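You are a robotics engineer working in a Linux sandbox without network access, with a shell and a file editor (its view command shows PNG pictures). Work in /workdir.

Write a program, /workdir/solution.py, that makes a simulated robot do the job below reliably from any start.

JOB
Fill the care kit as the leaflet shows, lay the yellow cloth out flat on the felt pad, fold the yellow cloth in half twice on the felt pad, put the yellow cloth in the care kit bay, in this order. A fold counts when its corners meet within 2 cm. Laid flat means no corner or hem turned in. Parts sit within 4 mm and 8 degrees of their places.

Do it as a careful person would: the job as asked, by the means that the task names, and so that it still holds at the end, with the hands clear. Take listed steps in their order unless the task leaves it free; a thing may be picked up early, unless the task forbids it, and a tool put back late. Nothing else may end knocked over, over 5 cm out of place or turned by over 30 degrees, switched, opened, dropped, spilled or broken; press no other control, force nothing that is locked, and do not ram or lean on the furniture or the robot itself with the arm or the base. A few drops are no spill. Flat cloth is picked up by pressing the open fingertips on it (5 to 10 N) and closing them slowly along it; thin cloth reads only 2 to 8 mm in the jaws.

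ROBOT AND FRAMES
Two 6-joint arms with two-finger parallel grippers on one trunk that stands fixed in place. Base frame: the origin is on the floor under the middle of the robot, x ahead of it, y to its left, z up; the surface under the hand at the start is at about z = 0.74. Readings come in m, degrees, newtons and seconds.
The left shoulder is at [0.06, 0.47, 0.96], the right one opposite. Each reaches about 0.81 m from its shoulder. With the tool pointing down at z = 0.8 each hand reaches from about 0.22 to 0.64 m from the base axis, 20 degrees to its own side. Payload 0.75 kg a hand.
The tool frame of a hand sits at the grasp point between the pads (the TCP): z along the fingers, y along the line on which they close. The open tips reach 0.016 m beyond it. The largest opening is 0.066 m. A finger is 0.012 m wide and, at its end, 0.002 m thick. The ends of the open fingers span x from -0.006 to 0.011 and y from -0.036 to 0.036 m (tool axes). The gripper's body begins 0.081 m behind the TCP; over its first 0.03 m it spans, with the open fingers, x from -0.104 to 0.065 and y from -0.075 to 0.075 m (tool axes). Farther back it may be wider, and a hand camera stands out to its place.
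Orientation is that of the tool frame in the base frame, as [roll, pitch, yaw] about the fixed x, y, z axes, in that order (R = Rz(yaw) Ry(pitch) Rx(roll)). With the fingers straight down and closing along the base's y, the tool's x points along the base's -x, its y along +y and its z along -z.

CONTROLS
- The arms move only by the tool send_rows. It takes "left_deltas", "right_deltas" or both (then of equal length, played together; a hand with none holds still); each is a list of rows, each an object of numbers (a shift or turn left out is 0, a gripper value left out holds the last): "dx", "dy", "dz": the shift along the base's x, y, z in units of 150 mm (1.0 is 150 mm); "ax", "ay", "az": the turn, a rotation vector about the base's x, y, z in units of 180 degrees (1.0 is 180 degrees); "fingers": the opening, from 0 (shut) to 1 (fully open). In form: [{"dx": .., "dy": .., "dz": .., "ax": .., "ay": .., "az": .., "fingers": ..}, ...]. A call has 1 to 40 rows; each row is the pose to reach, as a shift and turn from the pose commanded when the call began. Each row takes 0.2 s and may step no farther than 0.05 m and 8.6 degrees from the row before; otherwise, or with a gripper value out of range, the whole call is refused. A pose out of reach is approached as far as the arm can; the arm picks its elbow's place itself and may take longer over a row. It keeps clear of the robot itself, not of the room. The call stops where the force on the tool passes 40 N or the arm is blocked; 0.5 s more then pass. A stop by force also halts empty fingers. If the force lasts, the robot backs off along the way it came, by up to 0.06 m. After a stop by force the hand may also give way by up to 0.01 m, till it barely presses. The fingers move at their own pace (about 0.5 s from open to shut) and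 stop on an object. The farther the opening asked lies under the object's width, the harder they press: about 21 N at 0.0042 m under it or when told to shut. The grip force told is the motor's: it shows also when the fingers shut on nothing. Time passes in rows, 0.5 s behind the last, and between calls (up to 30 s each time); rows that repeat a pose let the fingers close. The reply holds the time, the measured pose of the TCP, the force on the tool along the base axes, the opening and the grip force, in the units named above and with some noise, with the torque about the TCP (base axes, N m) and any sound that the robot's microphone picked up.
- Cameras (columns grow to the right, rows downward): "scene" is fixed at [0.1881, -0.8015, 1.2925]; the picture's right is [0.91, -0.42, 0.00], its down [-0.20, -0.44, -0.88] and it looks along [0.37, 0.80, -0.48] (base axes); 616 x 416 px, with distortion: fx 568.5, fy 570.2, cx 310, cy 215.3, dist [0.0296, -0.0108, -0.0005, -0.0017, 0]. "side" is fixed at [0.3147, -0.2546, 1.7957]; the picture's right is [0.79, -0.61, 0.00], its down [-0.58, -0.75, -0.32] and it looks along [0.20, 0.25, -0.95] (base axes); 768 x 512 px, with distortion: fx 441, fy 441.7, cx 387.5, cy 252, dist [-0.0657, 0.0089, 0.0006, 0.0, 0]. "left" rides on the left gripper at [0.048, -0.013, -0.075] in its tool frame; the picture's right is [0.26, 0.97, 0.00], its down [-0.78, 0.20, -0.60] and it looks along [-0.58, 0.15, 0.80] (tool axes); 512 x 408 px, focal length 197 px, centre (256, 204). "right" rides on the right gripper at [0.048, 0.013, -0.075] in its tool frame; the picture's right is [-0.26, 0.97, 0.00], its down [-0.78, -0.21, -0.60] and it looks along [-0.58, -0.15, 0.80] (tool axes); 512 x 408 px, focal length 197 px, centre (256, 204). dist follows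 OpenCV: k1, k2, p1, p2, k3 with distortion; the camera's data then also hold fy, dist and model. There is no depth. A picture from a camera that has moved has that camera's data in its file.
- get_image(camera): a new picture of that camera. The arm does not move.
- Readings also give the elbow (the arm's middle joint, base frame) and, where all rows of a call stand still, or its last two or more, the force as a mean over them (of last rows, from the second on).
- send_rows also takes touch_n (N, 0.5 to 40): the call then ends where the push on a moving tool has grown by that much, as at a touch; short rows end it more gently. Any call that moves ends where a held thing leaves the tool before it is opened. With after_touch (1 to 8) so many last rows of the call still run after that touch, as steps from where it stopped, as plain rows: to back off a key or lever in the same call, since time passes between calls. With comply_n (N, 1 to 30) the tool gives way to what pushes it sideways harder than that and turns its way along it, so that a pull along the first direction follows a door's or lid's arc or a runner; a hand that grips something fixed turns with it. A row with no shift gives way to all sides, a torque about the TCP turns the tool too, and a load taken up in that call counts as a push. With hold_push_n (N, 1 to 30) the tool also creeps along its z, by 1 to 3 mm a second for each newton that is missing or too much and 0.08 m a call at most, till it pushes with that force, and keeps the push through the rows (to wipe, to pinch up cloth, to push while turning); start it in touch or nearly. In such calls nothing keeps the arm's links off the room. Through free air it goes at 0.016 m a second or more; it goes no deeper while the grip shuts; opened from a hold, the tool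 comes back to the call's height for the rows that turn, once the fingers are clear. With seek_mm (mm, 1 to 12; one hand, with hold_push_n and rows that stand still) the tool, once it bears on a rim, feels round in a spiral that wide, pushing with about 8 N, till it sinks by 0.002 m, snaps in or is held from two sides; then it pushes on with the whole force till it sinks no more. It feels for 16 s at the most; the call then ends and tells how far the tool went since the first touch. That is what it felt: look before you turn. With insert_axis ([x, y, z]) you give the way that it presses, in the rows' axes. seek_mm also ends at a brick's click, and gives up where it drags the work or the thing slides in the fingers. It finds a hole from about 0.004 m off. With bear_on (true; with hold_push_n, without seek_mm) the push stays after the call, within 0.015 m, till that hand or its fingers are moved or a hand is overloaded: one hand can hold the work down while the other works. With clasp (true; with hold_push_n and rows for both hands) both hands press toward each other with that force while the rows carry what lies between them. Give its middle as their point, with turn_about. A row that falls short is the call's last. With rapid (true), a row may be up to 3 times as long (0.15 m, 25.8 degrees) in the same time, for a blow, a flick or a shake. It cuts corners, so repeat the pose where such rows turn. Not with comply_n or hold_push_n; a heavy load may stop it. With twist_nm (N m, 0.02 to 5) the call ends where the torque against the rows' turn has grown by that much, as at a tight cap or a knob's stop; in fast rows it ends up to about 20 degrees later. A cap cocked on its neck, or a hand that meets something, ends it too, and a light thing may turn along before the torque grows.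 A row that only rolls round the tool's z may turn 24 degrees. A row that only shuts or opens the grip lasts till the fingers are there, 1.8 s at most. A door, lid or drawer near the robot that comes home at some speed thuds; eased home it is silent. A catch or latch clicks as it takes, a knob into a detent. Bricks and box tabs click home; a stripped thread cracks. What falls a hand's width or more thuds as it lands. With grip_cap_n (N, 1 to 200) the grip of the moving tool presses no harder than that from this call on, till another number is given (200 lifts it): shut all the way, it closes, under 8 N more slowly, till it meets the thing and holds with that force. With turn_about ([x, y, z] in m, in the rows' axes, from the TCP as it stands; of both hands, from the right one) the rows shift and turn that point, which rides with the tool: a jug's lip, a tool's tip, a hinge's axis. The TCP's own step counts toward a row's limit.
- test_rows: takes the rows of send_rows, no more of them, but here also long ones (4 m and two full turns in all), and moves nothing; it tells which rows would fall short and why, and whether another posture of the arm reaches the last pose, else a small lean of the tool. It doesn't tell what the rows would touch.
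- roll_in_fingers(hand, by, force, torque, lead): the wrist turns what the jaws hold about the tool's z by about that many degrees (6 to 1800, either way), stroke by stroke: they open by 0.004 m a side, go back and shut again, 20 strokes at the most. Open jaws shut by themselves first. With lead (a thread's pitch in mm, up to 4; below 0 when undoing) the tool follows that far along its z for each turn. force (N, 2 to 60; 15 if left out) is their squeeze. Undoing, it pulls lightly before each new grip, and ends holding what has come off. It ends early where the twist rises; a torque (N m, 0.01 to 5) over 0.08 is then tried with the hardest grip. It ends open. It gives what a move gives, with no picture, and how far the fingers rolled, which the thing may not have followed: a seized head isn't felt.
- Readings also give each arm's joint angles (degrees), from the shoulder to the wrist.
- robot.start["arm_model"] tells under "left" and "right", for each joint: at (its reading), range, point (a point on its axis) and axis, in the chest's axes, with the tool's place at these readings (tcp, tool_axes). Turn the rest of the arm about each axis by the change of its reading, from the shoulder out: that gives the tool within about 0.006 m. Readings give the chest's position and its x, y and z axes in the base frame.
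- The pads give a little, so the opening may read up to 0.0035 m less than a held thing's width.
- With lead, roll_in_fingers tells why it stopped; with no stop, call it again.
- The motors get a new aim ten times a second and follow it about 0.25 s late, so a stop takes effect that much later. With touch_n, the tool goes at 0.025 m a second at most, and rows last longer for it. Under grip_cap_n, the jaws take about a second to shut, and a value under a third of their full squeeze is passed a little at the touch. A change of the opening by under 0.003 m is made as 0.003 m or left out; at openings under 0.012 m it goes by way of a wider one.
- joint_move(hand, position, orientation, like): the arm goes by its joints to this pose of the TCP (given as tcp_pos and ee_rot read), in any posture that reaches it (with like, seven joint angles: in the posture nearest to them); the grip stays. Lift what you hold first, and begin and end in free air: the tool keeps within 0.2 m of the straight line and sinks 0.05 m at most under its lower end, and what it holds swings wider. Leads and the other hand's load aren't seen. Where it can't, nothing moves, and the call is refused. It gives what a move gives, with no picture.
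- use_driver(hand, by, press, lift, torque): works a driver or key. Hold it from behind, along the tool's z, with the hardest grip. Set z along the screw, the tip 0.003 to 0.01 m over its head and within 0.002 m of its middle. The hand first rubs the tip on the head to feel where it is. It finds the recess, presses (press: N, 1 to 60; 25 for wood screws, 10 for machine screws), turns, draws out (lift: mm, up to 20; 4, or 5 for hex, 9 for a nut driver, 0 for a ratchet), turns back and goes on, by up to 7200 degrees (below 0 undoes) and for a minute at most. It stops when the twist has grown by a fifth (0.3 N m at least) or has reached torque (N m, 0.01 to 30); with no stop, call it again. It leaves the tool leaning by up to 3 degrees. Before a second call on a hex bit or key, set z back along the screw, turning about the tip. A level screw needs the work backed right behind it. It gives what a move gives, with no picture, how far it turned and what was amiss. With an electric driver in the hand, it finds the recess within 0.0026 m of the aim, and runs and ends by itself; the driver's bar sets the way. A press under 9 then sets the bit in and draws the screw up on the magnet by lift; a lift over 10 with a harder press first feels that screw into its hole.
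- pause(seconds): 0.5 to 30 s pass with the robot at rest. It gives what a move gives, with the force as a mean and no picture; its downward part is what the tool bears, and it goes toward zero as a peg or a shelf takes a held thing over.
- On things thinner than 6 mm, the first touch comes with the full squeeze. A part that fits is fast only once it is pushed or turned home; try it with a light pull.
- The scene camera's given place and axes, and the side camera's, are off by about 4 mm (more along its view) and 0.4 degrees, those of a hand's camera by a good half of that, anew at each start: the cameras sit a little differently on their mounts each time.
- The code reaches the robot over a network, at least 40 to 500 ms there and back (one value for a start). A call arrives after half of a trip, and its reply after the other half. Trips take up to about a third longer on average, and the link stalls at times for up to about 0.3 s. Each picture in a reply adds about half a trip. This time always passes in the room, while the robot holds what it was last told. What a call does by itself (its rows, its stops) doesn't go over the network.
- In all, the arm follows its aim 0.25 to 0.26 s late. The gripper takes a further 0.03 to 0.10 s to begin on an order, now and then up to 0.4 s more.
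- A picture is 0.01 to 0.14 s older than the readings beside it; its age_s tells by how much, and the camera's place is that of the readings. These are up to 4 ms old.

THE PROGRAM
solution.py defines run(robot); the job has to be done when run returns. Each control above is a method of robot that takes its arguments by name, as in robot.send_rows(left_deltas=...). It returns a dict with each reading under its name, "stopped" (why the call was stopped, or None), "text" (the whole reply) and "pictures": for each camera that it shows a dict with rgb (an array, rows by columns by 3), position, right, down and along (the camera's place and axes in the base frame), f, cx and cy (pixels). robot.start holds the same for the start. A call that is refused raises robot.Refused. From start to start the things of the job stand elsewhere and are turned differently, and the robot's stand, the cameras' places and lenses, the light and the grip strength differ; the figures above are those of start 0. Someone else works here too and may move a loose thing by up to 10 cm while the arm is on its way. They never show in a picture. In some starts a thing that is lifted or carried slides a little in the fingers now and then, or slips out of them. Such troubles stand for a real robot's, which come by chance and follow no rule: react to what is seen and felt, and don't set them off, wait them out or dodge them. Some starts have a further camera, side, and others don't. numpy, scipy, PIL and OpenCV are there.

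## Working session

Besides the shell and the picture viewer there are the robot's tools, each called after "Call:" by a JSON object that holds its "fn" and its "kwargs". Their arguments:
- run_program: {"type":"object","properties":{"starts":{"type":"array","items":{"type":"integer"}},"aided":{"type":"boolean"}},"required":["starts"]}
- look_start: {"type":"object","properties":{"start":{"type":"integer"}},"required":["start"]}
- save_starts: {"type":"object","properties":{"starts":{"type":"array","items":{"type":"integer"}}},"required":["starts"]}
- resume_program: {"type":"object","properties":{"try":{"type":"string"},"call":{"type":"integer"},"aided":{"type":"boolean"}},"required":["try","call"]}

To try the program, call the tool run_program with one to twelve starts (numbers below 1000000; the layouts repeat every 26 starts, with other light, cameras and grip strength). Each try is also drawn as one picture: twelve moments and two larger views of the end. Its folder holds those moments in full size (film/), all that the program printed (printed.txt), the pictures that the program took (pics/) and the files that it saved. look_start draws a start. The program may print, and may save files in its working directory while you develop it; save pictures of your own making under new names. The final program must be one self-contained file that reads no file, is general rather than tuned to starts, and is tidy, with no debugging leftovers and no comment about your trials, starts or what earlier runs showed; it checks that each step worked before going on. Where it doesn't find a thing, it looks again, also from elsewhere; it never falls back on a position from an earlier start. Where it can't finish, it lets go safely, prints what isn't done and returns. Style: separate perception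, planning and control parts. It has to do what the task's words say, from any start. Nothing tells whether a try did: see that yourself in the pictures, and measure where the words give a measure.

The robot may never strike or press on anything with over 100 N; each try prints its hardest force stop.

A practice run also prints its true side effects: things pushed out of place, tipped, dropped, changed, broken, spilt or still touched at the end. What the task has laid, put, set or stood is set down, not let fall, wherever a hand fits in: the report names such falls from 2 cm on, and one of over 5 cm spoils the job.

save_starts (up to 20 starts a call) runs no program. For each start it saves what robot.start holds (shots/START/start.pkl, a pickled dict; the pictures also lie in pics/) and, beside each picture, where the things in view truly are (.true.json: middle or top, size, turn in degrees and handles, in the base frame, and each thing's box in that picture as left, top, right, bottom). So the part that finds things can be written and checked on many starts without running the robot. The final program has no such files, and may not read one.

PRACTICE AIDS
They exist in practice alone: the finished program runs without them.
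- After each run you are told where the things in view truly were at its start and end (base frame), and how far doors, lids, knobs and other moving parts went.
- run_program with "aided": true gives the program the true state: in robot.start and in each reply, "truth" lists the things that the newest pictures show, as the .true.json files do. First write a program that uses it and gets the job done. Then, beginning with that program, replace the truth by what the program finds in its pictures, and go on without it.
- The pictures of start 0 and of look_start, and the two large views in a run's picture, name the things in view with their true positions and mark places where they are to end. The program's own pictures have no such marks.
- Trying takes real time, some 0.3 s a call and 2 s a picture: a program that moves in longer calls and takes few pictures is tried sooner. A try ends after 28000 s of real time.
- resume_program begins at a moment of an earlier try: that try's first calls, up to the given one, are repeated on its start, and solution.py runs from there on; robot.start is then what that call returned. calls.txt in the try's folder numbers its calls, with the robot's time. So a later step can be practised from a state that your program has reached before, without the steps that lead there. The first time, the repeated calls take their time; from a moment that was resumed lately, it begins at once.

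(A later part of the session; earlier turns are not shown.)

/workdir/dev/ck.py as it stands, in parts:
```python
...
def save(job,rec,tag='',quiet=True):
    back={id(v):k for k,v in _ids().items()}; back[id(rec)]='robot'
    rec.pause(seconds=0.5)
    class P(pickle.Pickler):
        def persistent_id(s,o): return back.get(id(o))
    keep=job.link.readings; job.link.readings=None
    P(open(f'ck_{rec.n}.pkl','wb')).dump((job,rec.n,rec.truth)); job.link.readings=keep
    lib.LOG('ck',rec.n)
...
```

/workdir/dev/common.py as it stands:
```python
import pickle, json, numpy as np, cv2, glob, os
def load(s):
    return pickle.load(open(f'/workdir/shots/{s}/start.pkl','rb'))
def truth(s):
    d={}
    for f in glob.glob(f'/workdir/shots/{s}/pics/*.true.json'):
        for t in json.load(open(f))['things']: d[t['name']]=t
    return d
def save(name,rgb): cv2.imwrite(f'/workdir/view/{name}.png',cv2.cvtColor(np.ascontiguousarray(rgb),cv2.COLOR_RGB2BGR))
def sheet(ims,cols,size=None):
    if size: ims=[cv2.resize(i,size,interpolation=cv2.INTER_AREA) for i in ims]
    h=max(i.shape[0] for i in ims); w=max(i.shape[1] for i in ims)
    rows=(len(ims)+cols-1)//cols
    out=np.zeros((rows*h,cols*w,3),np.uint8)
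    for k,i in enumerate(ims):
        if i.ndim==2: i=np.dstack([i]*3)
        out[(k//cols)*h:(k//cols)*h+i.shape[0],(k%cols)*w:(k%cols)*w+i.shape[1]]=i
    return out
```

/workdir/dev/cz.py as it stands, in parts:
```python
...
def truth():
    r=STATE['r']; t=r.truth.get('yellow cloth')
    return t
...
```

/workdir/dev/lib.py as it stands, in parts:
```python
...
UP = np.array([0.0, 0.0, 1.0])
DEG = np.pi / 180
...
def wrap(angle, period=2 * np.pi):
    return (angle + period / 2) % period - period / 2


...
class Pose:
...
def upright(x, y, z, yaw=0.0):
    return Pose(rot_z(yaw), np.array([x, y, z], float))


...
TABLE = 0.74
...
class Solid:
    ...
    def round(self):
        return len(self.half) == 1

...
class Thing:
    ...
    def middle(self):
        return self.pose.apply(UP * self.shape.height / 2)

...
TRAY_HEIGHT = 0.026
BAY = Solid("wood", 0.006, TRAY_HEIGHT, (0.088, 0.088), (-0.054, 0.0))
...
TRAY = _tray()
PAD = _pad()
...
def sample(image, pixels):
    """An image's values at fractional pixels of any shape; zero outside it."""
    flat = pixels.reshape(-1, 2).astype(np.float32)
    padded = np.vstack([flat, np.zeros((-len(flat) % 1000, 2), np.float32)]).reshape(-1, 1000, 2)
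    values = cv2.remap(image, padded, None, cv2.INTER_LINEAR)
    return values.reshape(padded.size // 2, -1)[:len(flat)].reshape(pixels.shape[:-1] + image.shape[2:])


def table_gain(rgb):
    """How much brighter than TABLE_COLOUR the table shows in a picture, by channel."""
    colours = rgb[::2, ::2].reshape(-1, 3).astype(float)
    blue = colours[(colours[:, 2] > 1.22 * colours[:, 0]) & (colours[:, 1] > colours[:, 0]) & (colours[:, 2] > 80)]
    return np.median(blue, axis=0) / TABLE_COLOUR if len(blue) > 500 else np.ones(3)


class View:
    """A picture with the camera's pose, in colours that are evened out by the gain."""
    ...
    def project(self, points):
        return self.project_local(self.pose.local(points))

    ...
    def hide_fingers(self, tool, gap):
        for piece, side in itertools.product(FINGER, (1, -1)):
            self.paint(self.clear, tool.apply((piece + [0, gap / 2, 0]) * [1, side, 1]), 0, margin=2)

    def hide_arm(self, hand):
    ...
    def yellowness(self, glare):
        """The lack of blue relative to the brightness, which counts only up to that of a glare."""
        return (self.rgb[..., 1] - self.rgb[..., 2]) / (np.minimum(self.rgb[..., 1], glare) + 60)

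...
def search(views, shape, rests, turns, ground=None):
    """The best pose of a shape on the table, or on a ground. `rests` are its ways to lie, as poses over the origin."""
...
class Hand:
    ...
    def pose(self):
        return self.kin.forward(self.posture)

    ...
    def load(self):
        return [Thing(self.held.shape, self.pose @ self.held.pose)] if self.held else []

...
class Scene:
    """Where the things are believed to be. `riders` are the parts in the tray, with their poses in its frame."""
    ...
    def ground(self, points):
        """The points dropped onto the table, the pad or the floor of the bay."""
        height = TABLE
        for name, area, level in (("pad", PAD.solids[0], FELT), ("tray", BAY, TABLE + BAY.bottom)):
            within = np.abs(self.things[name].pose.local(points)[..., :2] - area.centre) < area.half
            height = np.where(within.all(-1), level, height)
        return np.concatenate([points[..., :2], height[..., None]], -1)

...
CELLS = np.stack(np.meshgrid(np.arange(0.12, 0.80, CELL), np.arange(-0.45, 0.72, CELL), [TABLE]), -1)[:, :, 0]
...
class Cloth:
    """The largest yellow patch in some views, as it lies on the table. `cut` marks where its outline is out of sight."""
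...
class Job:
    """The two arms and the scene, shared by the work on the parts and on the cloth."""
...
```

```bash
cd /workdir; python - <<'E'
import glob,re,ast
rows=[]
for f in sorted(glob.glob('runs/1[2-5]*/log.txt')):
    prev=''; seen=set()
    for l in open(f):
        if l.startswith('['): prev=l.split()[-1]
        if l.startswith('shape') and prev in('fold_again','stow','fold_once'):
            m=re.match(r'shape ([\d.]+) \[ *([\d.]+) +([\d.]+) *\] (\[.*?\]) ([\d.]+) (\[.*?\])',l); s=re.search(r'(\[[\d, ]+\])\)\s*$',l)
            if m and s and float(m[1])<.6 and (prev,m[1]) not in seen:
                seen.add((prev,m[1])); sp=ast.literal_eval(s[1])
                rows.append((prev,sp[-1] if float(m[1])<.38 else sp[1],f[5:-8].replace('start',''),m[1],m[2],m[3],m[4],m[5],m[6]))
            prev=''
for k in ('fold_once','fold_again','stow'):
    R=sorted(r for r in rows if r[0]==k and r[2][:3]>='140'); print(k,len(R))
    for r in R[-34:]: print(' ',*r[1:])
E
```

```text
fold_once 0
fold_again 17
  11 150_193 0.257 144. 144. [140, 138, 142, 137] 0.97 [1.2, 0.8, 0.9, 0.4]
  15 150_184 0.259 146. 142. [136, 140, 146, 136] 0.98 [1.2, 0.6, 0.7, 0.4]
  18 142_105 0.264 149. 142. [139, 140, 141, 141] 0.98 [0.4, 0.5, 0.9, 0.4]
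  18 142_120 0.259 146. 142. [136, 133, 144, 139] 0.98 [1.0, 0.8, 0.9, 0.4]
  18 150_190 0.258 147. 142. [140, 137, 145, 142] 0.97 [0.7, 0.4, 0.6, 0.6]
  19 143_83 0.254 144. 143. [137, 141, 141, 134] 0.96 [1.0, 0.4, 0.6, 0.4]
  20 141_83 0.255 147. 143. [139, 141, 141, 130] 0.95 [1.0, 0.4, 0.7, 0.4]
  22 150_193 0.256 146. 141. [137, 137, 142, 140] 0.97 [0.3, 0.6, 1.1, 0.5]
  23 148_135 0.265 153. 146. [146, 135, 145, 131] 0.93 [1.6, 1.0, 0.8, 0.7]
  23 148_138 0.256 145. 142. [139, 137, 137, 139] 0.97 [0.5, 0.7, 0.9, 0.9]
  24 150_182 0.258 145. 146. [139, 139, 139, 138] 0.95 [1.0, 0.8, 1.0, 0.5]
  30 150_183 0.259 148. 143. [138, 140, 142, 137] 0.96 [0.4, 0.6, 0.9, 0.6]
  66 150_185 0.266 147. 157. [121, 133, 140, 160] 0.9 [1.6, 0.7, 1.1, 0.5]
  92 150_194 0.289 170. 148. [155, 139, 167, 143] 0.9 [0.4, 0.7, 1.3, 0.5]
  106 150_187 0.244 156. 150. [141, 113, 149, 130] 0.82 [2.8, 0.8, 0.4, 0.5]
  115 150_188 0.255 149. 143. [136, 130, 146, 141] 0.94 [0.6, 0.8, 1.6, 0.4]
  175 140_83 0.33 167. 215. [137, 144, 159, 209] 0.72 [1.0, 0.7, 1.8, 1.3]
stow 21
  12 150_184 0.258 148. 141. [129, 139, 148, 140] 0.97 [1.0, 1.0, 0.7, 0.8]
  18 141_83 0.26 149. 144. [132, 141, 148, 144] 0.95 [1.1, 0.4, 0.8, 0.3]
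  18 148_138 0.258 145. 146. [139, 129, 142, 143] 0.96 [0.3, 1.0, 0.6, 0.8]
  18 150_190 0.266 147. 149. [139, 141, 140, 147] 0.96 [0.4, 0.5, 0.9, 0.9]
  25 150_193 0.249 160. 149. [111, 136, 158, 148] 0.82 [0.7, 0.6, 1.0, 0.6]
  26 147_120 0.261 148. 151. [123, 137, 147, 149] 0.91 [2.5, 0.5, 0.6, 0.4]
  28 142_105 0.232 137. 142. [108, 139, 134, 138] 0.93 [3.0, 0.6, 0.5, 0.4]
  28 148_135 0.27 151. 152. [145, 136, 145, 122] 0.92 [2.6, 0.5, 0.8, 0.4]
  29 142_120 0.267 159. 145. [120, 137, 151, 146] 0.91 [2.6, 0.7, 0.5, 0.2]
  29 146_120 0.268 150. 150. [134, 134, 146, 143] 0.93 [1.9, 0.8, 0.8, 0.4]
  31 142_105 0.252 144. 148. [144, 130, 140, 124] 0.92 [2.6, 0.6, 0.5, 0.3]
  31 150_182 0.256 159. 146. [117, 149, 148, 146] 0.86 [1.4, 0.6, 0.7, 0.4]
  32 150_182 0.263 148. 157. [114, 149, 146, 145] 0.89 [1.8, 0.5, 0.8, 0.4]
  67 150_185 0.333 323. 175. [316, 65, 313, 167] 0.46 [0.3, 0.7, 0.8, 1.5]
  69 143_83 0.246 142. 145. [140, 143, 143, 123] 0.94 [0.4, 0.4, 0.7, 0.6]
  117 150_188 0.236 151. 141. [127, 130, 137, 129] 0.87 [0.8, 1.6, 1.6, 0.3]
  129 150_188 0.254 148. 152. [145, 142, 141, 139] 0.89 [0.4, 2.8, 1.2, 0.5]
  141 144_120 0.328 204. 185. [124, 137, 158, 189] 0.68 [1.0, 0.5, 2.0, 1.0]
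  150 150_193 0.333 193. 196. [121, 154, 165, 170] 0.69 [0.7, 0.4, 3.4, inf]
  156 145_120 0.204 129. 153. [104, 140, 109, 114] 0.81 [2.1, 0.8, 3.8, 0.6]
  170 150_183 0.334 176. 218. [90, 140, 175, 185] 0.68 [2.2, 0.4, 2.3, 1.4]
```

```bash
cd /workdir; python - <<'E'
import glob,re,ast
rows=[]
for f in sorted(glob.glob('runs/1[3-5]*/log.txt')):
    prev=''; hand=''; ch=''; sc=''
    for l in open(f):
        if l.startswith('['): prev=l.split()[-1] if prev!='lower_hem' or 'put_down' not in l else 'dropped'
        if l.startswith('  stow'): hand=l.strip()
        if l.startswith('  choose'): ch=l.strip()
        if l.startswith('  scoop'): sc=l.split()[-1]
        if l.startswith('shape') and prev in('lower_hem','stow','dropped'):
            m=re.match(r'shape ([\d.]+) \[ *([\d.]+) +([\d.]+) *\] (\[.*?\]) ([\d.]+) (\[.*?\])',l); s=re.search(r'(\[[\d, ]+\])\)\s*$',l)
            if m and s and float(m[1])<.7:
                sp=ast.literal_eval(s[1])
                if prev=='stow': rows.append((prev,sp[-1],f[5:-8].replace('start',''),m[5],hand,ch,sc))
                else: rows.append((prev,sp[1],f[5:-8].replace('start',''),m[1],m[2],m[3],m[4],m[5],m[6]))
            prev=''
for k in ('lower_hem','dropped','stow'):
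    R=sorted(r for r in rows if r[0]==k and r[2][:3]>='137'); print(k,len(R))
    for r in R[-34:]: print(' ',*r[1:])
E
```

```text
lower_hem 11
  6 142_109 0.504 141. 288. [137, 284, 136, 281] 0.97 [0.5, 0.8, 0.8, 0.8]
  6 150_183 0.5 141. 286. [141, 287, 137, 273] 0.97 [0.4, 0.7, 0.6, 0.7]
  9 150_193 0.502 141. 289. [138, 289, 133, 278] 0.97 [0.3, 0.7, 0.8, 0.6]
  11 148_135 0.498 141. 289. [136, 292, 138, 276] 0.96 [0.8, 0.6, 0.6, 0.5]
  11 150_184 0.495 141. 287. [136, 285, 136, 266] 0.96 [1.0, 0.6, 0.9, 0.9]
  12 142_120 0.505 143. 287. [139, 290, 138, 277] 0.96 [0.3, 0.7, 0.8, 0.2]
  13 142_105 0.506 141. 289. [140, 287, 132, 282] 0.97 [0.3, 0.5, 1.0, 0.5]
  20 148_138 0.506 144. 288. [135, 286, 139, 268] 0.96 [0.4, 0.4, 1.0, 1.3]
  21 150_193 0.503 146. 287. [138, 286, 139, 260] 0.94 [0.8, 0.4, 0.4, 1.2]
  23 150_182 0.503 145. 290. [140, 289, 138, 263] 0.94 [0.7, 0.5, 0.8, 2.4]
  48 150_185 0.509 152. 296. [127, 278, 116, 295] 0.89 [1.7, 0.6, 0.9, 0.3]
dropped 5
  19 150_190 0.493 140. 285. [139, 282, 137, 275] 0.97 [0.5, 0.5, 0.9, 0.6]
  88 150_194 0.551 155. 287. [155, 286, 154, 276] 0.97 [0.4, 0.5, 0.5, 0.4]
  93 150_194 0.551 166. 295. [140, 287, 157, 279] 0.88 [0.4, 0.5, 0.9, 0.6]
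  105 150_188 0.52 149. 295. [139, 283, 149, 278] 0.93 [0.7, 0.5, 1.4, 0.6]
  126 150_187 0.444 151. 266. [151, 237, 105, 252] 0.87 [0.4, 0.5, 1.0, 2.3]
stow 22
  12 150_184 0.97 stow left [ 0.051  0.198 -0.003] 122 choose 0.2 [[40.0, 63.0, 44.0, -2.0, 81.0, 73.0]] 0.0048
  18 141_83 0.95 stow right [ 0.019  0.188 -0.003] 94 choose 12.6 [[57.0, 67.0, 45.0, -29.0, 33.0, 56.0]] 0.0069
  18 148_138 0.96 stow left [ 0.027  0.207 -0.003] 121 choose 0.2 [[40.0, 62.0, 45.0, -1.0, 81.0, 71.0]] 0.0044
  18 150_190 0.96 stow left [ 0.043  0.194 -0.003] 120 choose 0.6 [[45.0, 64.0, 42.0, -14.0, 78.0, 77.0]] 0.0037
  25 150_193 0.82 stow left [ 0.025  0.255 -0.003] 122 choose 0.6 [[46.0, 64.0, 42.0, -12.0, 80.0, 79.0]] 0.0047
  26 147_120 0.91 stow left [ 0.034  0.206 -0.003] 112 choose 0.1 [[41.0, 63.0, 44.0, -4.0, 80.0, 64.0]] 0.0067
  28 142_105 0.93 stow right [-0.001 -0.026  0.   ] 106 choose 0.0 [[34.0, 43.0, 84.0, 10.0, 51.0, 12.0]] 0.005
  28 148_135 0.92 stow right [ 0.017  0.172 -0.003] 117 choose 2.3 [[53.0, 67.0, 42.0, -6.0, 41.0, 26.0]] 0.0059
  29 142_120 0.91 stow left [ 0.038  0.206 -0.003] 91 choose 0.0 [[42.0, 60.0, 50.0, -6.0, 76.0, 44.0]] 0.0046
  29 146_120 0.93 stow left [ 0.038  0.206 -0.003] 91 choose 0.0 [[41.0, 62.0, 46.0, -5.0, 79.0, 44.0]] 0.0042
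  31 142_105 0.92 stow right [ 0.028  0.182 -0.003] 92 choose 1.3 [[55.0, 66.0, 41.0, -18.0, 53.0, 63.0]] 0.007
  31 150_182 0.86 stow right [-0.015 -0.017  0.   ] 119 choose 0.0 [[40.0, 45.0, 79.0, 10.0, 54.0, 6.0]] 0.0071
  32 150_182 0.89 stow right [ 0.005  0.203 -0.003] 117 choose 2.0 [[58.0, 66.0, 44.0, -18.0, 38.0, 44.0]] 0.0043
  49 138_83 0.85 stow right [ 0.002  0.19  -0.003] 96 [-0.006 -0.015  0.   ] choose 7.0 [[61.0, 67.0, 47.0, -45.0, 36.0, 78.0]] 0.006
  67 150_185 0.46 stow left [-0.004  0.136 -0.006] 113 choose 0.1 [[41.0, 63.0, 45.0, -2.0, 80.0, 64.0]] 0.0127
  69 143_83 0.94 stow left [-0.023  0.197 -0.003] 2 choose 1.5 [[55.0, 64.0, 44.0, 14.0, 43.0, -43.0]] 0.0053
  117 150_188 0.87 stow right [-0.009 -0.019  0.   ] 126 choose 0.0 [[30.0, 48.0, 73.0, 9.0, 60.0, -11.0]] 0.0036
  129 150_188 0.89 stow right [ 0.01   0.186 -0.003] 125 choose 0.9 [[48.0, 64.0, 46.0, 3.0, 45.0, 13.0]] 0.0025
  141 144_120 0.68 stow left [ 0.037  0.196 -0.003] 91 choose 0.0 [[42.0, 61.0, 47.0, -6.0, 77.0, 45.0]] 0.0036
  150 150_193 0.69 stow right [ 0.021  0.208 -0.003] 119 choose 1.4 [[55.0, 66.0, 43.0, -8.0, 43.0, 32.0]] 0.0037
  156 145_120 0.81 stow left [ 0.043  0.27  -0.003] -90 choose 0.0 [[29.0, 43.0, 84.0, 9.0, 49.0, 23.0]] 0.0081
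  170 150_183 0.68 stow right [ 0.023  0.18  -0.003] 120 choose 0.6 [[51.0, 63.0, 45.0, 0.0, 50.0, 21.0]] 0.0029
```

```bash
cd /workdir/dev; cat > t_low.py <<'E'
from lib import *
import pickle, types, common
print(PAD.solids[0].half, TRAY.solids[0].half, BAY.centre, BAY.half, TRAY_HEIGHT)
def stub(T):
    s=Scene.__new__(Scene); t,p=T['care kit tray'],[v for k,v in T.items() if 'pad' in k][0]
    s.things={'tray':Thing(TRAY,upright(*t['centre'][:2],TABLE,(t['yaw']+90)*DEG)),'pad':Thing(PAD,upright(*p['centre'][:2],TABLE,wrap((p['yaw']+90)*DEG,np.pi)))}; s.riders={}; s.table_edge=.15
    return s
for run,ns in (('188',(390,396)),('194',(457,638)),('187',(567,)),('190',(434,))):
    D=pickle.load(open(f'/workdir/runs/150_start{run}/log.pkl','rb'))
    gain=table_gain([e for e in D['log'] if e['cam']=='left'][0]['pic']['rgb'])
    for e in D['log']:
        if e['n'] in ns:
            p=e['pic']; cam=Pose(np.array([p['right'],p['down'],p['along']]).T,np.array(p['position']))
            v=View(p,cam,gain); r=e['read']
            from scipy.spatial.transform import Rotation as Ro
            v.hide_fingers(Pose(Ro.from_euler('xyz',r['left_ee_rot'],degrees=True).as_matrix(),np.array(r['left_tcp_pos'])),r['left_finger_gap'])
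            c=Cloth([v],stub(e['truth'])); print(run,e['n'],round(c.area*1e4),'cm2',c.middle.round(2),[(k.point.round(3).tolist()[:2],round(k.flaw,1)) for k in c.corners],np.round(e['truth']['yellow cloth']['own_corners'],2).tolist())
for n in range(26):
    try: T=common.truth(n); s=stub(T)
    except Exception as x: print(n,'-'); continue
    print(n,s.things['pad'].pose.p[:2].round(3),round(s.things['pad'].pose.yaw/DEG),s.things['tray'].pose.p[:2].round(3),round(s.things['tray'].pose.yaw/DEG))
E
python t_low.py
```

```text
(0.175, 0.185) (0.15, 0.096) (-0.054, 0.0) (0.088, 0.088) 0.026
Traceback (most recent call last):
  File "/workdir/dev/t_low.py", line 17, in <module>
    c=Cloth([v],stub(e['truth'])); print(run,e['n'],round(c.area*1e4),'cm2',c.middle.round(2),[(k.point.round(3).tolist()[:2],round(k.flaw,1)) for k in c.corners],np.round(e['truth']['yellow cloth']['own_corners'],2).tolist())
                ~~~~^^^^^^^^^^^^
  File "/workdir/dev/t_low.py", line 6, in stub
    s.things={'tray':Thing(TRAY,upright(*t['centre'][:2],TABLE,(t['yaw']+90)*DEG)),'pad':Thing(PAD,upright(*p['centre'][:2],TABLE,wrap((p['yaw']+90)*DEG,np.pi)))}; s.riders={}; s.table_edge=.15
                                                                                                            ~^^^^^^^^^^
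KeyError: 'centre'
```

```bash
cd /workdir/dev; python - <<'E'
import common
T=common.truth(3)
print([ (k,v) for k,v in T.items() if 'pad' in k])
E
sed -i "s/\*p\['centre'\]\[:2\]/*(p.get('centre') or p.get('top') or p.get('middle'))[:2]/; s/(p\['yaw'\]+90)/(p.get('yaw',90)+90)/" t_low.py; python t_low.py
```

```text
[('felt pad', {'name': 'felt pad', 'top': [0.555, 0.365, 0.743], 'size': [0.37, 0.35], 'yaw': -90.0})]
(0.175, 0.185) (0.15, 0.096) (-0.054, 0.0) (0.088, 0.088) 0.026
188 390 63 cm2 [0.47 0.24 0.74] [([0.559, 0.28], np.float64(0.6)), ([0.532, 0.278], np.float64(3.3)), ([0.528, 0.277], np.float64(1.9)), ([0.411, 0.257], np.float64(0.4))] [[0.44, -0.01, 0.74], [0.41, 0.26, 0.74], [0.53, 0.25, 0.85], [0.52, 0.02, 0.84]]
188 396 60 cm2 [0.49 0.25 0.74] [([0.572, 0.282], np.float64(0.3)), ([0.517, 0.278], np.float64(2.3)), ([0.527, 0.277], np.float64(2.1)), ([0.422, 0.262], np.float64(0.3))] [[0.44, -0.0, 0.74], [0.42, 0.27, 0.74], [0.52, 0.25, 0.84], [0.52, 0.02, 0.84]]
194 457 52 cm2 [0.48 0.3  0.74] [([0.569, 0.325], np.float64(1.8)), ([0.424, 0.325], np.float64(0.3))] [[0.42, 0.06, 0.74], [0.43, 0.33, 0.74], [0.52, 0.32, 0.85], [0.51, 0.08, 0.82]]
194 638 52 cm2 [0.48 0.29 0.74] [([0.565, 0.325], np.float64(0.7)), ([0.535, 0.325], np.float64(3.7)), ([0.408, 0.299], np.float64(0.6))] [[0.52, 0.32, 0.85], [0.51, 0.06, 0.84], [0.44, 0.04, 0.75], [0.42, 0.31, 0.75]]
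187 567 26 cm2 [0.46 0.3  0.74] [([0.476, 0.333], np.float64(0.4))] [[0.52, 0.31, 0.84], [0.48, 0.33, 0.75], [0.42, 0.08, 0.74], [0.51, 0.08, 0.82]]
190 434 60 cm2 [0.47 0.34 0.74] [([0.561, 0.377], np.float64(1.5)), ([0.409, 0.354], np.float64(0.3))] [[0.43, 0.09, 0.74], [0.41, 0.36, 0.74], [0.52, 0.36, 0.83], [0.51, 0.11, 0.83]]
0 [0.555 0.215] 0 [ 0.501 -0.112] -5
1 [0.555 0.165] 0 [ 0.507 -0.142] 0
2 [0.555 0.265] 0 [ 0.493 -0.066] 4
3 [0.555 0.365] 0 [0.575 0.036] 1
4 [0.555 0.265] 0 [ 0.479 -0.076] 1
5 [0.555 0.215] 0 [ 0.518 -0.095] -3
6 [0.555 0.165] 0 [ 0.545 -0.154] 0
7 [0.555 0.165] 0 [ 0.511 -0.157] 4
8 [0.555 0.265] 0 [ 0.501 -0.068] 2
9 [0.555 0.365] 0 [0.492 0.053] -3
10 [0.555 0.265] 0 [ 0.482 -0.046] -2
11 [0.555 0.215] 0 [ 0.507 -0.124] 2
12 [0.555 0.215] 0 [ 0.557 -0.109] -4
13 [0.605 0.215] 0 [ 0.562 -0.122] -1
14 [0.555 0.265] 0 [ 0.489 -0.037] 1
15 [0.555 0.165] 0 [ 0.506 -0.164] 7
16 [0.555 0.265] 0 [ 0.515 -0.061] 5
17 [0.555 0.165] 0 [ 0.528 -0.158] -7
18 -
19 -
20 [0.555 0.265] 0 [ 0.504 -0.059] 1
21 [0.555 0.265] 0 [ 0.549 -0.048] 4
22 [0.555 0.215] 0 [ 0.568 -0.095] -4
23 [0.555 0.165] 0 [ 0.581 -0.175] 2
24 [0.555 0.165] 0 [ 0.545 -0.15 ] 0
25 [0.555 0.165] 0 [ 0.537 -0.162] 6
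```

```bash
cd /workdir/dev; grep -n "^class Arm" -A48 src/e_control.py | cut -c1-170; grep -n "^class Hand" -A50 src/c_perception.py | cut -c1-170; grep -n "^class Link" -A32 src/*.py | cut -c1-170
```

```text
38:class Arm(Hand):
39-    """Moves a hand. The commanded pose leads the true one by sag and friction."""
40-
41-    SAG = np.array([0, 0.175, 0.155, 1.1, 0.6, 0]) * DEG              # per N m of the links' weight
42-    GIVE = np.array([0.175, 0.175, 0.155, 1.1, 0.6, 1.1]) * DEG       # per N m of load
43-    FRICTION = np.array([0.15, 0.11, 0.36, 0.17, 0.18, 0.13]) * DEG
44-    LOADED_FRICTION = np.array([0, 0.11, 0, 0, 0, 0]) * DEG           # per N m of the links' weight
45-    NEGLIGIBLE = np.array([0.04, 0.05, 0.06, 0.15, 0.15, 0.2]) * DEG
46-
47-    @property
48-    def aim(self):
49-        return self.link.aims.get(self.hand) or self.kin.forward(self.lead(self.posture, 0))
50-
51-    @property
52-    def lost(self):
53-        """Whether the part that it held has slipped out."""
54-        return self.held is not None and self.gap < 0.004
55-
56-    def posture_for(self, pose, near):
57-        posture = self.kin.inverse(pose, near, reach=0.604, margin=DEG)
58-        if posture is None:
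59-            raise Interrupted("a pose is out of reach")
60-        return posture
61-
62-    def lead(self, posture, way, push=None):
63-        """The command under which the joints come to rest at a posture, pushing with a force at the tips."""
64-        torque = -self.kin.gravity_torque(posture)
65-        friction = self.FRICTION + self.LOADED_FRICTION * np.abs(torque)
66-        aim = posture - self.offsets + self.SAG * torque + way * friction
67-        if push is not None:
68-            aim = aim + self.GIVE * (self.kin.jacobian(posture)[3:].T @ push)
69-        return aim
70-
71-    def swing(self, posture, again=False):
72-        """Goes by the joints to a posture, through free air. In a stretched arm, friction alone may read as a force."""
73-        stretched = min(self.posture[2], posture[2]) < 50 * DEG
74-        aim = self.lead(posture, np.sign(posture - self.posture))
75-        pose = self.kin.forward(aim)
76-        stopped = self.link.call(
77-            "joint_move", hand=self.hand, position=pose.p.tolist(), like=np.insert(aim / DEG, 2, 0).tolist(),
78-            orientation=Rotation.from_matrix(pose.R).as_euler("xyz", degrees=True).tolist())
79-        if not stopped:
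80-            self.link.aims[self.hand] = pose
81-        elif stretched and "force" in stopped and not again:
82-            self.swing(posture, again=True)
83-        elif stopped.startswith("refused") or (STIRRED in stopped and not self.lost):
84-            LOG("  by rows", stopped[:60], (self.posture / DEG).round(), (posture / DEG).round())
85-            self.follow(np.linspace(self.posture, posture, int(np.abs(posture - self.posture).max() / (5 * DEG)) + 2)[1:])
86-        else:
371:class Hand:
372-    """Where a hand and its camera truly are, by its readings and the calibration. `held` is a part in the tool's frame."""
373-
374-    held = None
375-
376-    def __init__(self, link, hand, calibration):
377-        start = link.robot.start
378-        self.link, self.hand, self.calibration = link, hand, calibration
379-        self.kin = Kinematics(start["arm_model"][hand], np.array(start["chest position"]))
380-        self.mount = self._read_pose().inverse() @ camera_pose(start["pictures"][hand])
381-        self.gain, self.seated = None, False
382-        self.last_look = self.joints
383-
384-    def _read_pose(self):
385-        readings = self.link.readings
386-        rotation = Rotation.from_euler("xyz", readings[self.hand + "_ee_rot"], degrees=True)
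387-        return Pose(rotation.as_matrix(), np.array(readings[self.hand + "_tcp_pos"]))
388-
389-    @property
390-    def joints(self):
391-        """The joint readings, sharpened by the finer reading of the tool's place."""
392-        q = np.array(self.link.readings[self.hand + "_joint angles"])[Kinematics.JOINTS] * DEG
393-        weights = np.repeat([1 / (0.1 * DEG), 1 / 0.00015], 3)
394-        A = np.vstack([self.kin.jacobian(q) * weights[:, None], np.eye(6) / (0.04 * DEG)])
395-        b = np.r_[self.kin.forward(q).step_to(self._read_pose()) * weights, np.zeros(6)]
396-        return q + np.linalg.lstsq(A, b, rcond=None)[0]
397-
398-    @property
399-    def offsets(self):
400-        return self.calibration.offsets(self.hand)
401-
402-    @property
403-    def posture(self):
404-        return self.joints + self.offsets
405-
406-    @property
407-    def pose(self):
408-        return self.kin.forward(self.posture)
409-
410-    @property
411-    def seat(self):
412-        return self.mount.nudged(self.calibration.seat(self.hand))
413-
414-    @property
415-    def camera(self):
416-        return self.pose @ self.seat
417-
418-    @property
419-    def gap(self):
420-        return self.link.readings[self.hand + "_finger_gap"]
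421-
src/e_control.py:18:class Link:
src/e_control.py-19-    """The robot's controls, with its newest readings and, as far as they are known, the commanded poses by hand."""
src/e_control.py-20-
src/e_control.py-21-    def __init__(self, robot):
src/e_control.py-22-        self.robot, self.readings, self.aims = robot, robot.start, {}
src/e_control.py-23-
src/e_control.py-24-    def call(self, control, **arguments):
src/e_control.py-25-        try:
src/e_control.py-26-            self.readings = getattr(self.robot, control)(**arguments)
src/e_control.py-27-        except self.robot.Refused as refusal:
src/e_control.py-28-            return f"refused: {refusal}"
src/e_control.py-29-        if self.readings["stopped"]:
src/e_control.py-30-            LOG("  STOPPED", self.readings["stopped"][:70])
src/e_control.py-31-            self.aims.clear()
src/e_control.py-32-        return self.readings["stopped"]
src/e_control.py-33-
src/e_control.py-34-    def picture(self, camera):
src/e_control.py-35-        return self.robot.get_image(camera=camera)["pictures"][camera]
src/e_control.py-36-
src/e_control.py-37-
src/e_control.py-38-class Arm(Hand):
src/e_control.py-39-    """Moves a hand. The commanded pose leads the true one by sag and friction."""
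src/e_control.py-40-
src/e_control.py-41-    SAG = np.array([0, 0.175, 0.155, 1.1, 0.6, 0]) * DEG              # per N m of the links' weight
src/e_control.py-42-    GIVE = np.array([0.175, 0.175, 0.155, 1.1, 0.6, 1.1]) * DEG       # per N m of load
src/e_control.py-43-    FRICTION = np.array([0.15, 0.11, 0.36, 0.17, 0.18, 0.13]) * DEG
src/e_control.py-44-    LOADED_FRICTION = np.array([0, 0.11, 0, 0, 0, 0]) * DEG           # per N m of the links' weight
src/e_control.py-45-    NEGLIGIBLE = np.array([0.04, 0.05, 0.06, 0.15, 0.15, 0.2]) * DEG
src/e_control.py-46-
src/e_control.py-47-    @property
src/e_control.py-48-    def aim(self):
src/e_control.py-49-        return self.link.aims.get(self.hand) or self.kin.forward(self.lead(self.posture, 0))
src/e_control.py-50-
```

```bash
cd /workdir/dev; cat > t_low2.py <<'E'
exec(open('t_low.py').read().split('for run,ns')[0])
import lib
ims=[]
for run,ns in (('188',(390,)),('194',(457,638)),('190',(434,))):
    D=pickle.load(open(f'/workdir/runs/150_start{run}/log.pkl','rb'))
    gain=table_gain([e for e in D['log'] if e['cam']=='left'][0]['pic']['rgb'])
    R=types.SimpleNamespace(start=D['start']); J=Job(R)
    for e in D['log']:
        if e['n'] in ns:
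            J.link.readings=e['read']; v=View(e['pic'],J.left.camera,gain); v.hide_fingers(J.left.pose,J.left.gap); v.hide_arm(J.right)
            s=stub(e['truth']); c=Cloth([v],s); print(run,e['n'],J.left.gap,round(c.area*1e4),'cm2',c.middle.round(2),[(k.point.round(3).tolist()[:2],round(k.flaw,1)) for k in c.corners])
            ims.append(np.clip(v.rgb*(0.4+.6*v.clear[...,None]),0,255).astype(np.uint8))
            cells=s.ground(CELLS)+UP*.002
            y=sample(np.dstack([v.yellowness(150)-.22,v.clear]),v.project(cells)); m=((y[...,0]>0)*(y[...,1]>.5)).astype(np.uint8)
            print('  patches',sorted([(round(cv2.contourArea(k)/100),CELLS[k[:,0,1],k[:,0,0]].mean(0)[:2].round(2).tolist()) for k in cv2.findContours(m,cv2.RETR_EXTERNAL,cv2.CHAIN_APPROX_NONE)[0]])[::-1][:3])
common.save('a',common.sheet(ims,4))
E
python t_low2.py
```

```text
(0.175, 0.185) (0.15, 0.096) (-0.054, 0.0) (0.088, 0.088) 0.026
188 390 0.0018 59 cm2 [0.47 0.25 0.74] [([0.56, 0.279], np.float64(0.6)), ([0.532, 0.277], np.float64(3.0)), ([0.528, 0.276], np.float64(1.8)), ([0.411, 0.256], np.float64(0.4))]
  patches [(56, [0.49, 0.25]), (22, [0.56, 0.1]), (0, [0.58, -0.02])]
194 457 0.002 54 cm2 [0.47 0.3  0.74] [([0.57, 0.327], np.float64(1.4)), ([0.423, 0.325], np.float64(0.3))]
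  patches [(52, [0.49, 0.3]), (3, [0.55, 0.2]), (0, [0.53, 0.26])]
194 638 0.002 55 cm2 [0.47 0.29 0.74] [([0.564, 0.325], np.float64(0.5)), ([0.53, 0.326], np.float64(3.6)), ([0.407, 0.3], np.float64(0.6))]
  patches [(52, [0.48, 0.29]), (7, [0.57, 0.14]), (0, [0.58, 0.03])]
190 434 0.001 62 cm2 [0.47 0.34 0.74] [([0.562, 0.378], np.float64(0.8)), ([0.41, 0.356], np.float64(0.4))]
  patches [(59, [0.48, 0.34]), (14, [0.57, 0.2]), (0, [0.55, 0.29])]
```

View /workdir/view/a.png

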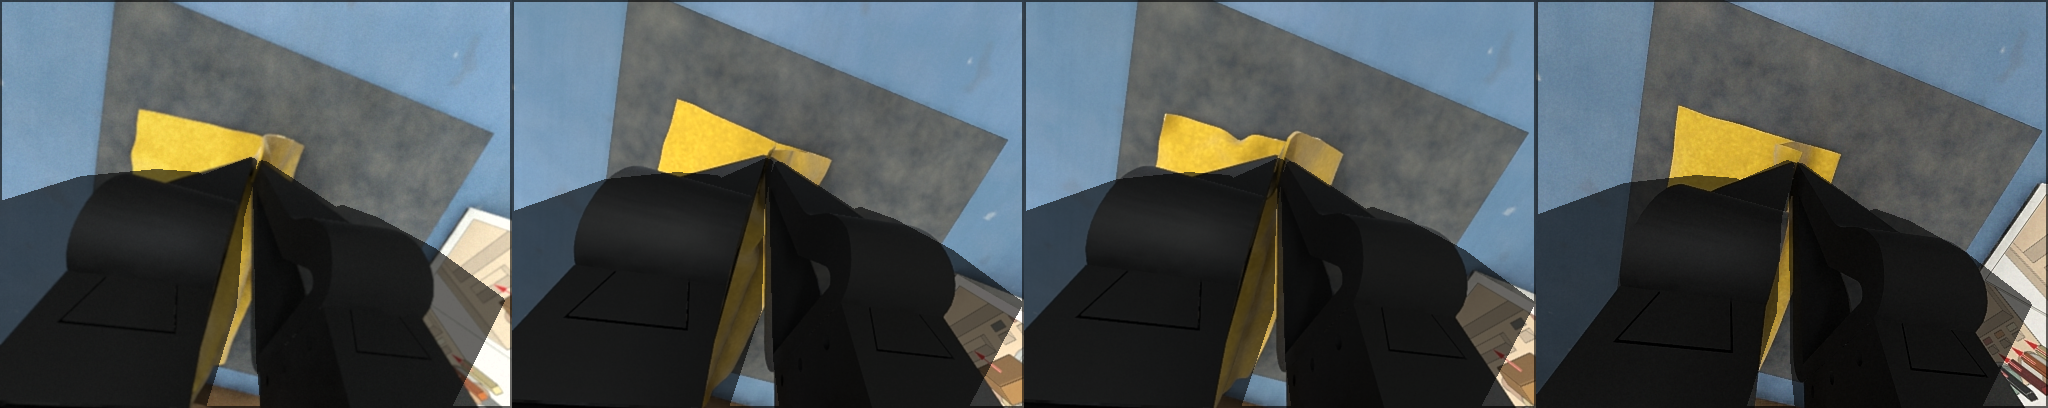

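```bash
cd /workdir; grep -n -m1 -B2 -A32 "pick cork" runs/150_start186/log.txt | cut -c1-150; grep "PARTS" runs/150_start186/log.txt | cut -c1-250; for s in 187 186; do grep -B3 "MISHAP the cloth is out of reach" runs/150_start$s/log.txt | grep "mend \|shape" | cut -c1-250 | head -4; done; cd dev; grep -n "def stands" -A22 src/c_perception.py; grep -n "    def find(" -A28 src/c_perception.py; grep -n "def refine" -A16 src/c_perception.py; grep -n "def room" -A6 src/d_planning.py; grep -n "LOG\|SNAP\|PIC\|PEEK\|SHOW\|TRUE\|REL(" src/[a-e]_*.py | grep -v zcloth | cut -c1-140; head -30 src/a_geometry.py
```

```text
65-   reg right pad r0 sup 0.55 n 44 chi 4.2
66-[147] t=208 cork rubbing block
67:pick cork rubbing block right 90 20.0 0.028 1.0 None
68-   weak red filler stick 0.5 953
69-   refine [(0.63, [-1.6, 2.1, -0.1]), (0.6, [-1.6, 2.1, -0.0])] n 55 col 4.5 4254
70-  gripped 49.0 of 50.0
71-   held [(0.78, [0.0, -2.4, -0.1, -1.5, 0.0, 2.0]), (0.89, [-0.0, -3.4, 0.1, -2.3, 0.1, 2.8])] stay 0.26 n 25
72-[159] t=226 cork rubbing block
73-   held [(0.84, [-0.1, -0.0, 0.1, -0.0, 0.1, -0.0]), (0.81, [-0.1, -0.1, 0.1, -0.0, 0.1, -0.0])] stay 0.80 n 77
74-   held [(0.76, [0.0, -0.0, 0.1, -0.1, -0.0, -0.0]), (0.73, [0.0, -0.0, 0.1, -0.1, -0.0, 0.0])] stay 0.75 n 72
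75-  true ([-2, 0, 18], 3, 1)
76-  touch 0 [-0.6 -0.4] [0.5 0.5] 3.0
77-  floor [ 3.9 -0.   6.7]
78-  touch 1 [-0.7  0.7] [-1.5  0.4] 5.8
79-  floor [1.8 0.9 6.5]
80-  touch 2 [-0.  -1.2] [-0.4 -1.2] 5.7
81-  floor [2.2 0.6 5.9]
82-   reg right tray r0 sup 0.79 n 295 chi 0.4
83-   stands cork rubbing block 0.45 64
84-[182] t=255 cream filler stick
85-pick cream filler stick right 0 40.0 0.049 2.0 None
86-   refine [(0.81, [-0.0, 2.0, -0.0]), (0.84, [0.3, 2.2, 0.0])] n 42 col 3.9 1737
87-  gripped 13.1 of 14.0
88-   held [(0.7, [-0.1, -0.6, 0.2, -0.9, 0.5, 0.8]), (0.69, [-0.2, -0.7, 0.2, -1.1, 0.4, 1.0])] stay 0.65 n 46
89-[194] t=271 cream filler stick
90-   held [(0.68, [-0.2, 0.1, -0.1, 0.9, 0.1, -0.1]), (0.75, [-0.3, 2.1, 0.2, 0.6, 0.6, -6.0])] stay 0.74 n 48
91-   held [(0.68, [-0.1, -0.1, -0.0, 0.1, -0.1, 0.1]), (0.71, [-0.1, -2.3, -0.0, -0.1, 0.0, -0.1])] stay 0.75 n 49
92-  true ([-1, 1, 17], 1, 2)
93-  touch 0 [0.6 0. ] [-0.5 -0.4] 6.6
94-  floor [ 0.5 -0.4  0.5]
95-[210] t=291 orange filler stick
96-pick orange filler stick right 0 35.0 0.049 1.4 None
97-   reg right tray r0 sup 0.75 n 171 chi 1.6
98-   refine [(0.76, [0.4, -0.5, -0.0]), (0.83, [0.5, -0.4, 0.0])] n 34 col 2.8 1537
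99-  gripped 13.1 of 14.0
PARTS [([0, 2, 0], 0, 0), ([-1, 1, 0], 0, 0), ([1, 2, 0], 0, 0), ([2, 1, 0], 36, 0), ([-1, 0, 0], 0, 1), ([0, 1, 0], 0, 2), ([-1, 0, 0], 0, 1), ([-1, 0, 0], 0, 1)]
PARTS [([0, -1, 0], 0, 0), ([0, 0, 0], 0, 0), ([-1, -1, 0], 0, 0), ([3, -1, 0], 45, 0), ([0, -1, 0], 0, 0), ([1, 0, 0], 0, -1), ([0, 0, 0], 0, 0), ([0, -1, 0], 0, 1)]
shape 0.72 [272. 272.] [251, 156, 275, 272] 0.76 [0.3, 0.4, 0.7, 0.5] [[1, -5], [10, -11], [5, -5], [3, -6]] (0.73, [[0, 0, 0], [273, -9, -1], [263, -159, 21], [43, -270, -1]], [152, 247, 273, 273, 308, 348])
  mend False 0.4 [-97. -18.] [-94. -26.] [33, -106, -26]
shape 0.752 [279. 270.] [271, 146, 274, 270] 0.78 [0.4, 0.9, 0.5, 0.3] [[1, -4], [11, -10], [6, -5], [3, -4]] (0.76, [[0, 0, 0], [270, -7, -1], [276, -147, 20], [41, -267, -4]], [142, 265, 270, 270, 313, 346])
  mend False 0.9 [-107.   -2.] [-83. -49.] [19, -117, -27]
shape 0.756 [277. 266.] [219, 199, 271, 265] 0.81 [2.0, 2.0, 0.5, 0.5] [[3, 0], [15, -2], [4, 2], [2, -1]] (0.76, [[0, 0, 0], [-268, 28, -6], [-289, -236, 0], [-90, -179, 6]], [200, 207, 265, 270, 273, 373])
  mend False 2.0 [-86. -69.] [-77. -80.] [77, -93, -13]
645:    def stands(self, name, view):
646-        """Whether a part in the tray is seen to stand where it belongs, as far as it is in sight."""
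647-        thing = self.things[name]
648-        outline = visible_outline(view, thing, self.others(name, "tray"))[0]
649-        outline = outline.where(thing.pose.apply(outline.points)[:, 2] > TABLE + TRAY_HEIGHT + 0.002)
650-        play = freedom(thing.pose, np.eye(3) * 1.2 * DEG, np.diag([0.0008, 0.0008, 0.0004]))
651-        support = fit_outline(view, outline, thing.pose, play).support
652-        LOG(f"   stands {name} {support:.2f} {len(outline.points)}") if support < 0.6 else 0
653-        return len(outline.points) < 15 or support > 0.45
654-
655-    def fit_held(self, hand, view, afresh):
656-        """How a part sits in the fingers. Unless it is fitted afresh, only a plain slide changes the belief."""
657-        tool, (part,) = hand.pose, hand.load
658-        x, y, z = tool.R.T
659-        fits = []
660-        for turn, shift in ((0.1 * DEG, 0.0001), (1 * DEG, 0.001), (6 * DEG, 0.005)):
661-            basis = freedom(part.pose, [y * turn, x * 0.6 * DEG, z * 0.6 * DEG], [x * shift, z * shift, y * 0.0005], tool.apply(PADS))
662-            fits.append(fit_outline(view, visible_outline(view, part)[0], part.pose, basis, noise=1.5))
663-        LOG(f"   held {[(round(float(f.support), 2), (hand.held.pose.step_to(tool.inverse() @ f.pose) * [57, 57, 57, 1000, 1000, 1000]).round(1).tolist()) for f in fits[1:]]} stay {fits[0].support:.2f} n {fits[0].count}")
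664-        choice = np.argmax([fit.support - handicap for fit, handicap in zip(fits, (1 if afresh else -0.1, 0, 0.08))])
665-        return Thing(part.shape, tool.inverse() @ fits[choice].pose) if choice and fits[choice].support > 0.3 else hand.held
582:    def find(self, name, views, fallen=False):
583-        """Looks for a loose thing anywhere; a fallen one may lie, and on the tray too. Tells how well it shows, if at all."""
584-        self.things.pop(name, None)
585-        shape = SHAPES[name]
586-        self._expect(views, name)
587-        rest, turns = (LEAFLET_REST, [0]) if shape is LEAFLET else (STANDING, [0] if shape.round else range(0, 180, 30))
588-        found = [search(views, shape, [rest], turns, self.surface if fallen else None)]
589-        found += [search(views, shape, [rest], range(0, 360, 30), self.surface) for rest in shape.rests() if fallen]
590-        scores = [colour_score(views, shape, thing.pose.R[None], thing.pose.p[None])[0] for thing in found]
591-        evidence, pixels = colour_support(views, found[np.argmax(scores)])
592-        LOG(f"   find {name} {np.round(scores, 1)} {found[np.argmax(scores)].middle.round(3)} {evidence:.1f} {pixels:.0f}")
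593-        if evidence < 1.8 or pixels < 150:
594-            return 0
595-        self.things[name] = found[np.argmax(scores)]
596-        return evidence
597-
598-    def find_apart(self, names, views):
599-        """Looks for things that stand, the plainest first, so that none is taken for another."""
600-        shown = {}
601-        for name in names:
602-            shown[name] = self.find(name, views)
603-            self.things.pop(name, None)
604-        for name in sorted(names, key=lambda name: -shown[name]):
605-            self.find(name, views)
606-
607-    def find_sticks(self, sticks, views):
608-        """Tells sticks apart, in the holes of their block."""
609-        self._expect(views, "stick block", covered=False)
610-        block = self.things["stick block"]
627:    def refine(self, name, view):
628-        """Fits a thing anew to a close view. Tells whether it was there."""
629-        thing, others = self.things[name], self.others(name)
630-        self._expect([view], name, covered=False)
631-        turn = 1e-4 if thing.shape.round and thing.pose.R[2, 2] ** 2 > 0.5 else 3 * DEG
632-        on_tray = self.from_tray(thing.middle) < 0
633-        tilt = 5 * DEG if on_tray else 1e-4
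634-        basis = freedom(thing.pose, np.diag([tilt, tilt, turn]), np.diag([0.003, 0.003, 0.0003]), thing.middle)
635-        fits = [fit_outline(view, visible_outline(view, start, others)[0], start.pose, basis)
636-                for start in (thing, fit_colours([view], thing, basis[:, 2:5] * 1.5))]
637-        fit = max(fits, key=lambda fit: fit.support)
638-        evidence, pixels = colour_support([view], Thing(thing.shape, fit.pose))
639-        LOG(f"   refine {[(round(float(f.support), 2), ((f.pose.p - thing.pose.p) * 1000).round(1).tolist()) for f in fits]} n {fit.count} col {evidence:.1f} {pixels:.0f}")
640-        if (evidence < (-0.3 if fit.support > 0.6 else 0.8) and not on_tray) or fit.support < 0.3:
641-            return False
642-        self.put(name, fit.pose)
643-        return True
39:def room(points, things, floor=TABLE):
40-    """How far points are from the things and from a floor."""
41-    free = points[..., 2] - floor
42-    for thing in things:
43-        near = np.linalg.norm(points - thing.middle, axis=-1) < thing.extent + 0.07
44-        free[near] = np.minimum(free[near], thing.distance(points[near]))
45-    return np.minimum(free, 0.07)
src/c_perception.py:472:                LOG(f"   reg {self.hand} {name} r{int(rough)} sup {fit.support:.2f} n {fit.count} chi {step @ step:.
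src/c_perception.py:481:def LOG(*words):
src/c_perception.py:543:            LOG("   nudged?", found)
src/c_perception.py:592:        LOG(f"   find {name} {np.round(scores, 1)} {found[np.argmax(scores)].middle.round(3)} {evidence:.1f} {pixels
src/c_perception.py:616:            LOG(f"   stick {sticks[row].name} {scores[row].round(1)}")
src/c_perception.py:624:            LOG(f"   weak {name} {evidence:.1f} {pixels:.0f}")
src/c_perception.py:639:        LOG(f"   refine {[(round(float(f.support), 2), ((f.pose.p - thing.pose.p) * 1000).round(1).tolist()) for f i
src/c_perception.py:652:        LOG(f"   stands {name} {support:.2f} {len(outline.points)}") if support < 0.6 else 0
src/c_perception.py:663:        LOG(f"   held {[(round(float(f.support), 2), (hand.held.pose.step_to(tool.inverse() @ f.pose) * [57, 57, 57,
src/c_sight.py:182:        LOG("shape", round(area, 3), (sides * 280).round(), [round(1000 * np.linalg.norm(a.point - b.point)) for a, b in 
src/c_sight.py:196:def REL():
src/d_planning.py:136:PICK_SPARE, PLACE_SPARE = (0.022, 0.010), (0.014, 0.005)
src/d_planning.py:155:    picks = [grasp for arm in arms for grasp in grasps(arm, part, start, things, PICK_SPARE)]
src/d_planning.py:165:        there = pair_up(picks, grasps(first, part, relay, things, PICK_SPARE))
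src/d_planning.py:166:        onward = there and pair_up(grasps(second, part, relay, things, PICK_SPARE), places)
src/e_control.py:30:            LOG("  STOPPED", self.readings["stopped"][:70])
src/e_control.py:84:            LOG("  by rows", stopped[:60], (self.posture / DEG).round(), (posture / DEG).round())
import itertools
import re
from collections import Counter
from contextlib import suppress
from dataclasses import dataclass, replace

import cv2
import numpy as np
from scipy import ndimage
from scipy.optimize import linear_sum_assignment
from scipy.spatial.distance import cdist
from scipy.spatial.transform import Rotation

# ======================================================================================
# Geometry and kinematics
# ======================================================================================

UP = np.array([0.0, 0.0, 1.0])
DEG = np.pi / 180


def unit(v):
    v = np.asarray(v, float)
    return v / (np.linalg.norm(v, axis=-1, keepdims=True) + 1e-12)


def wrap(angle, period=2 * np.pi):
    return (angle + period / 2) % period - period / 2
```

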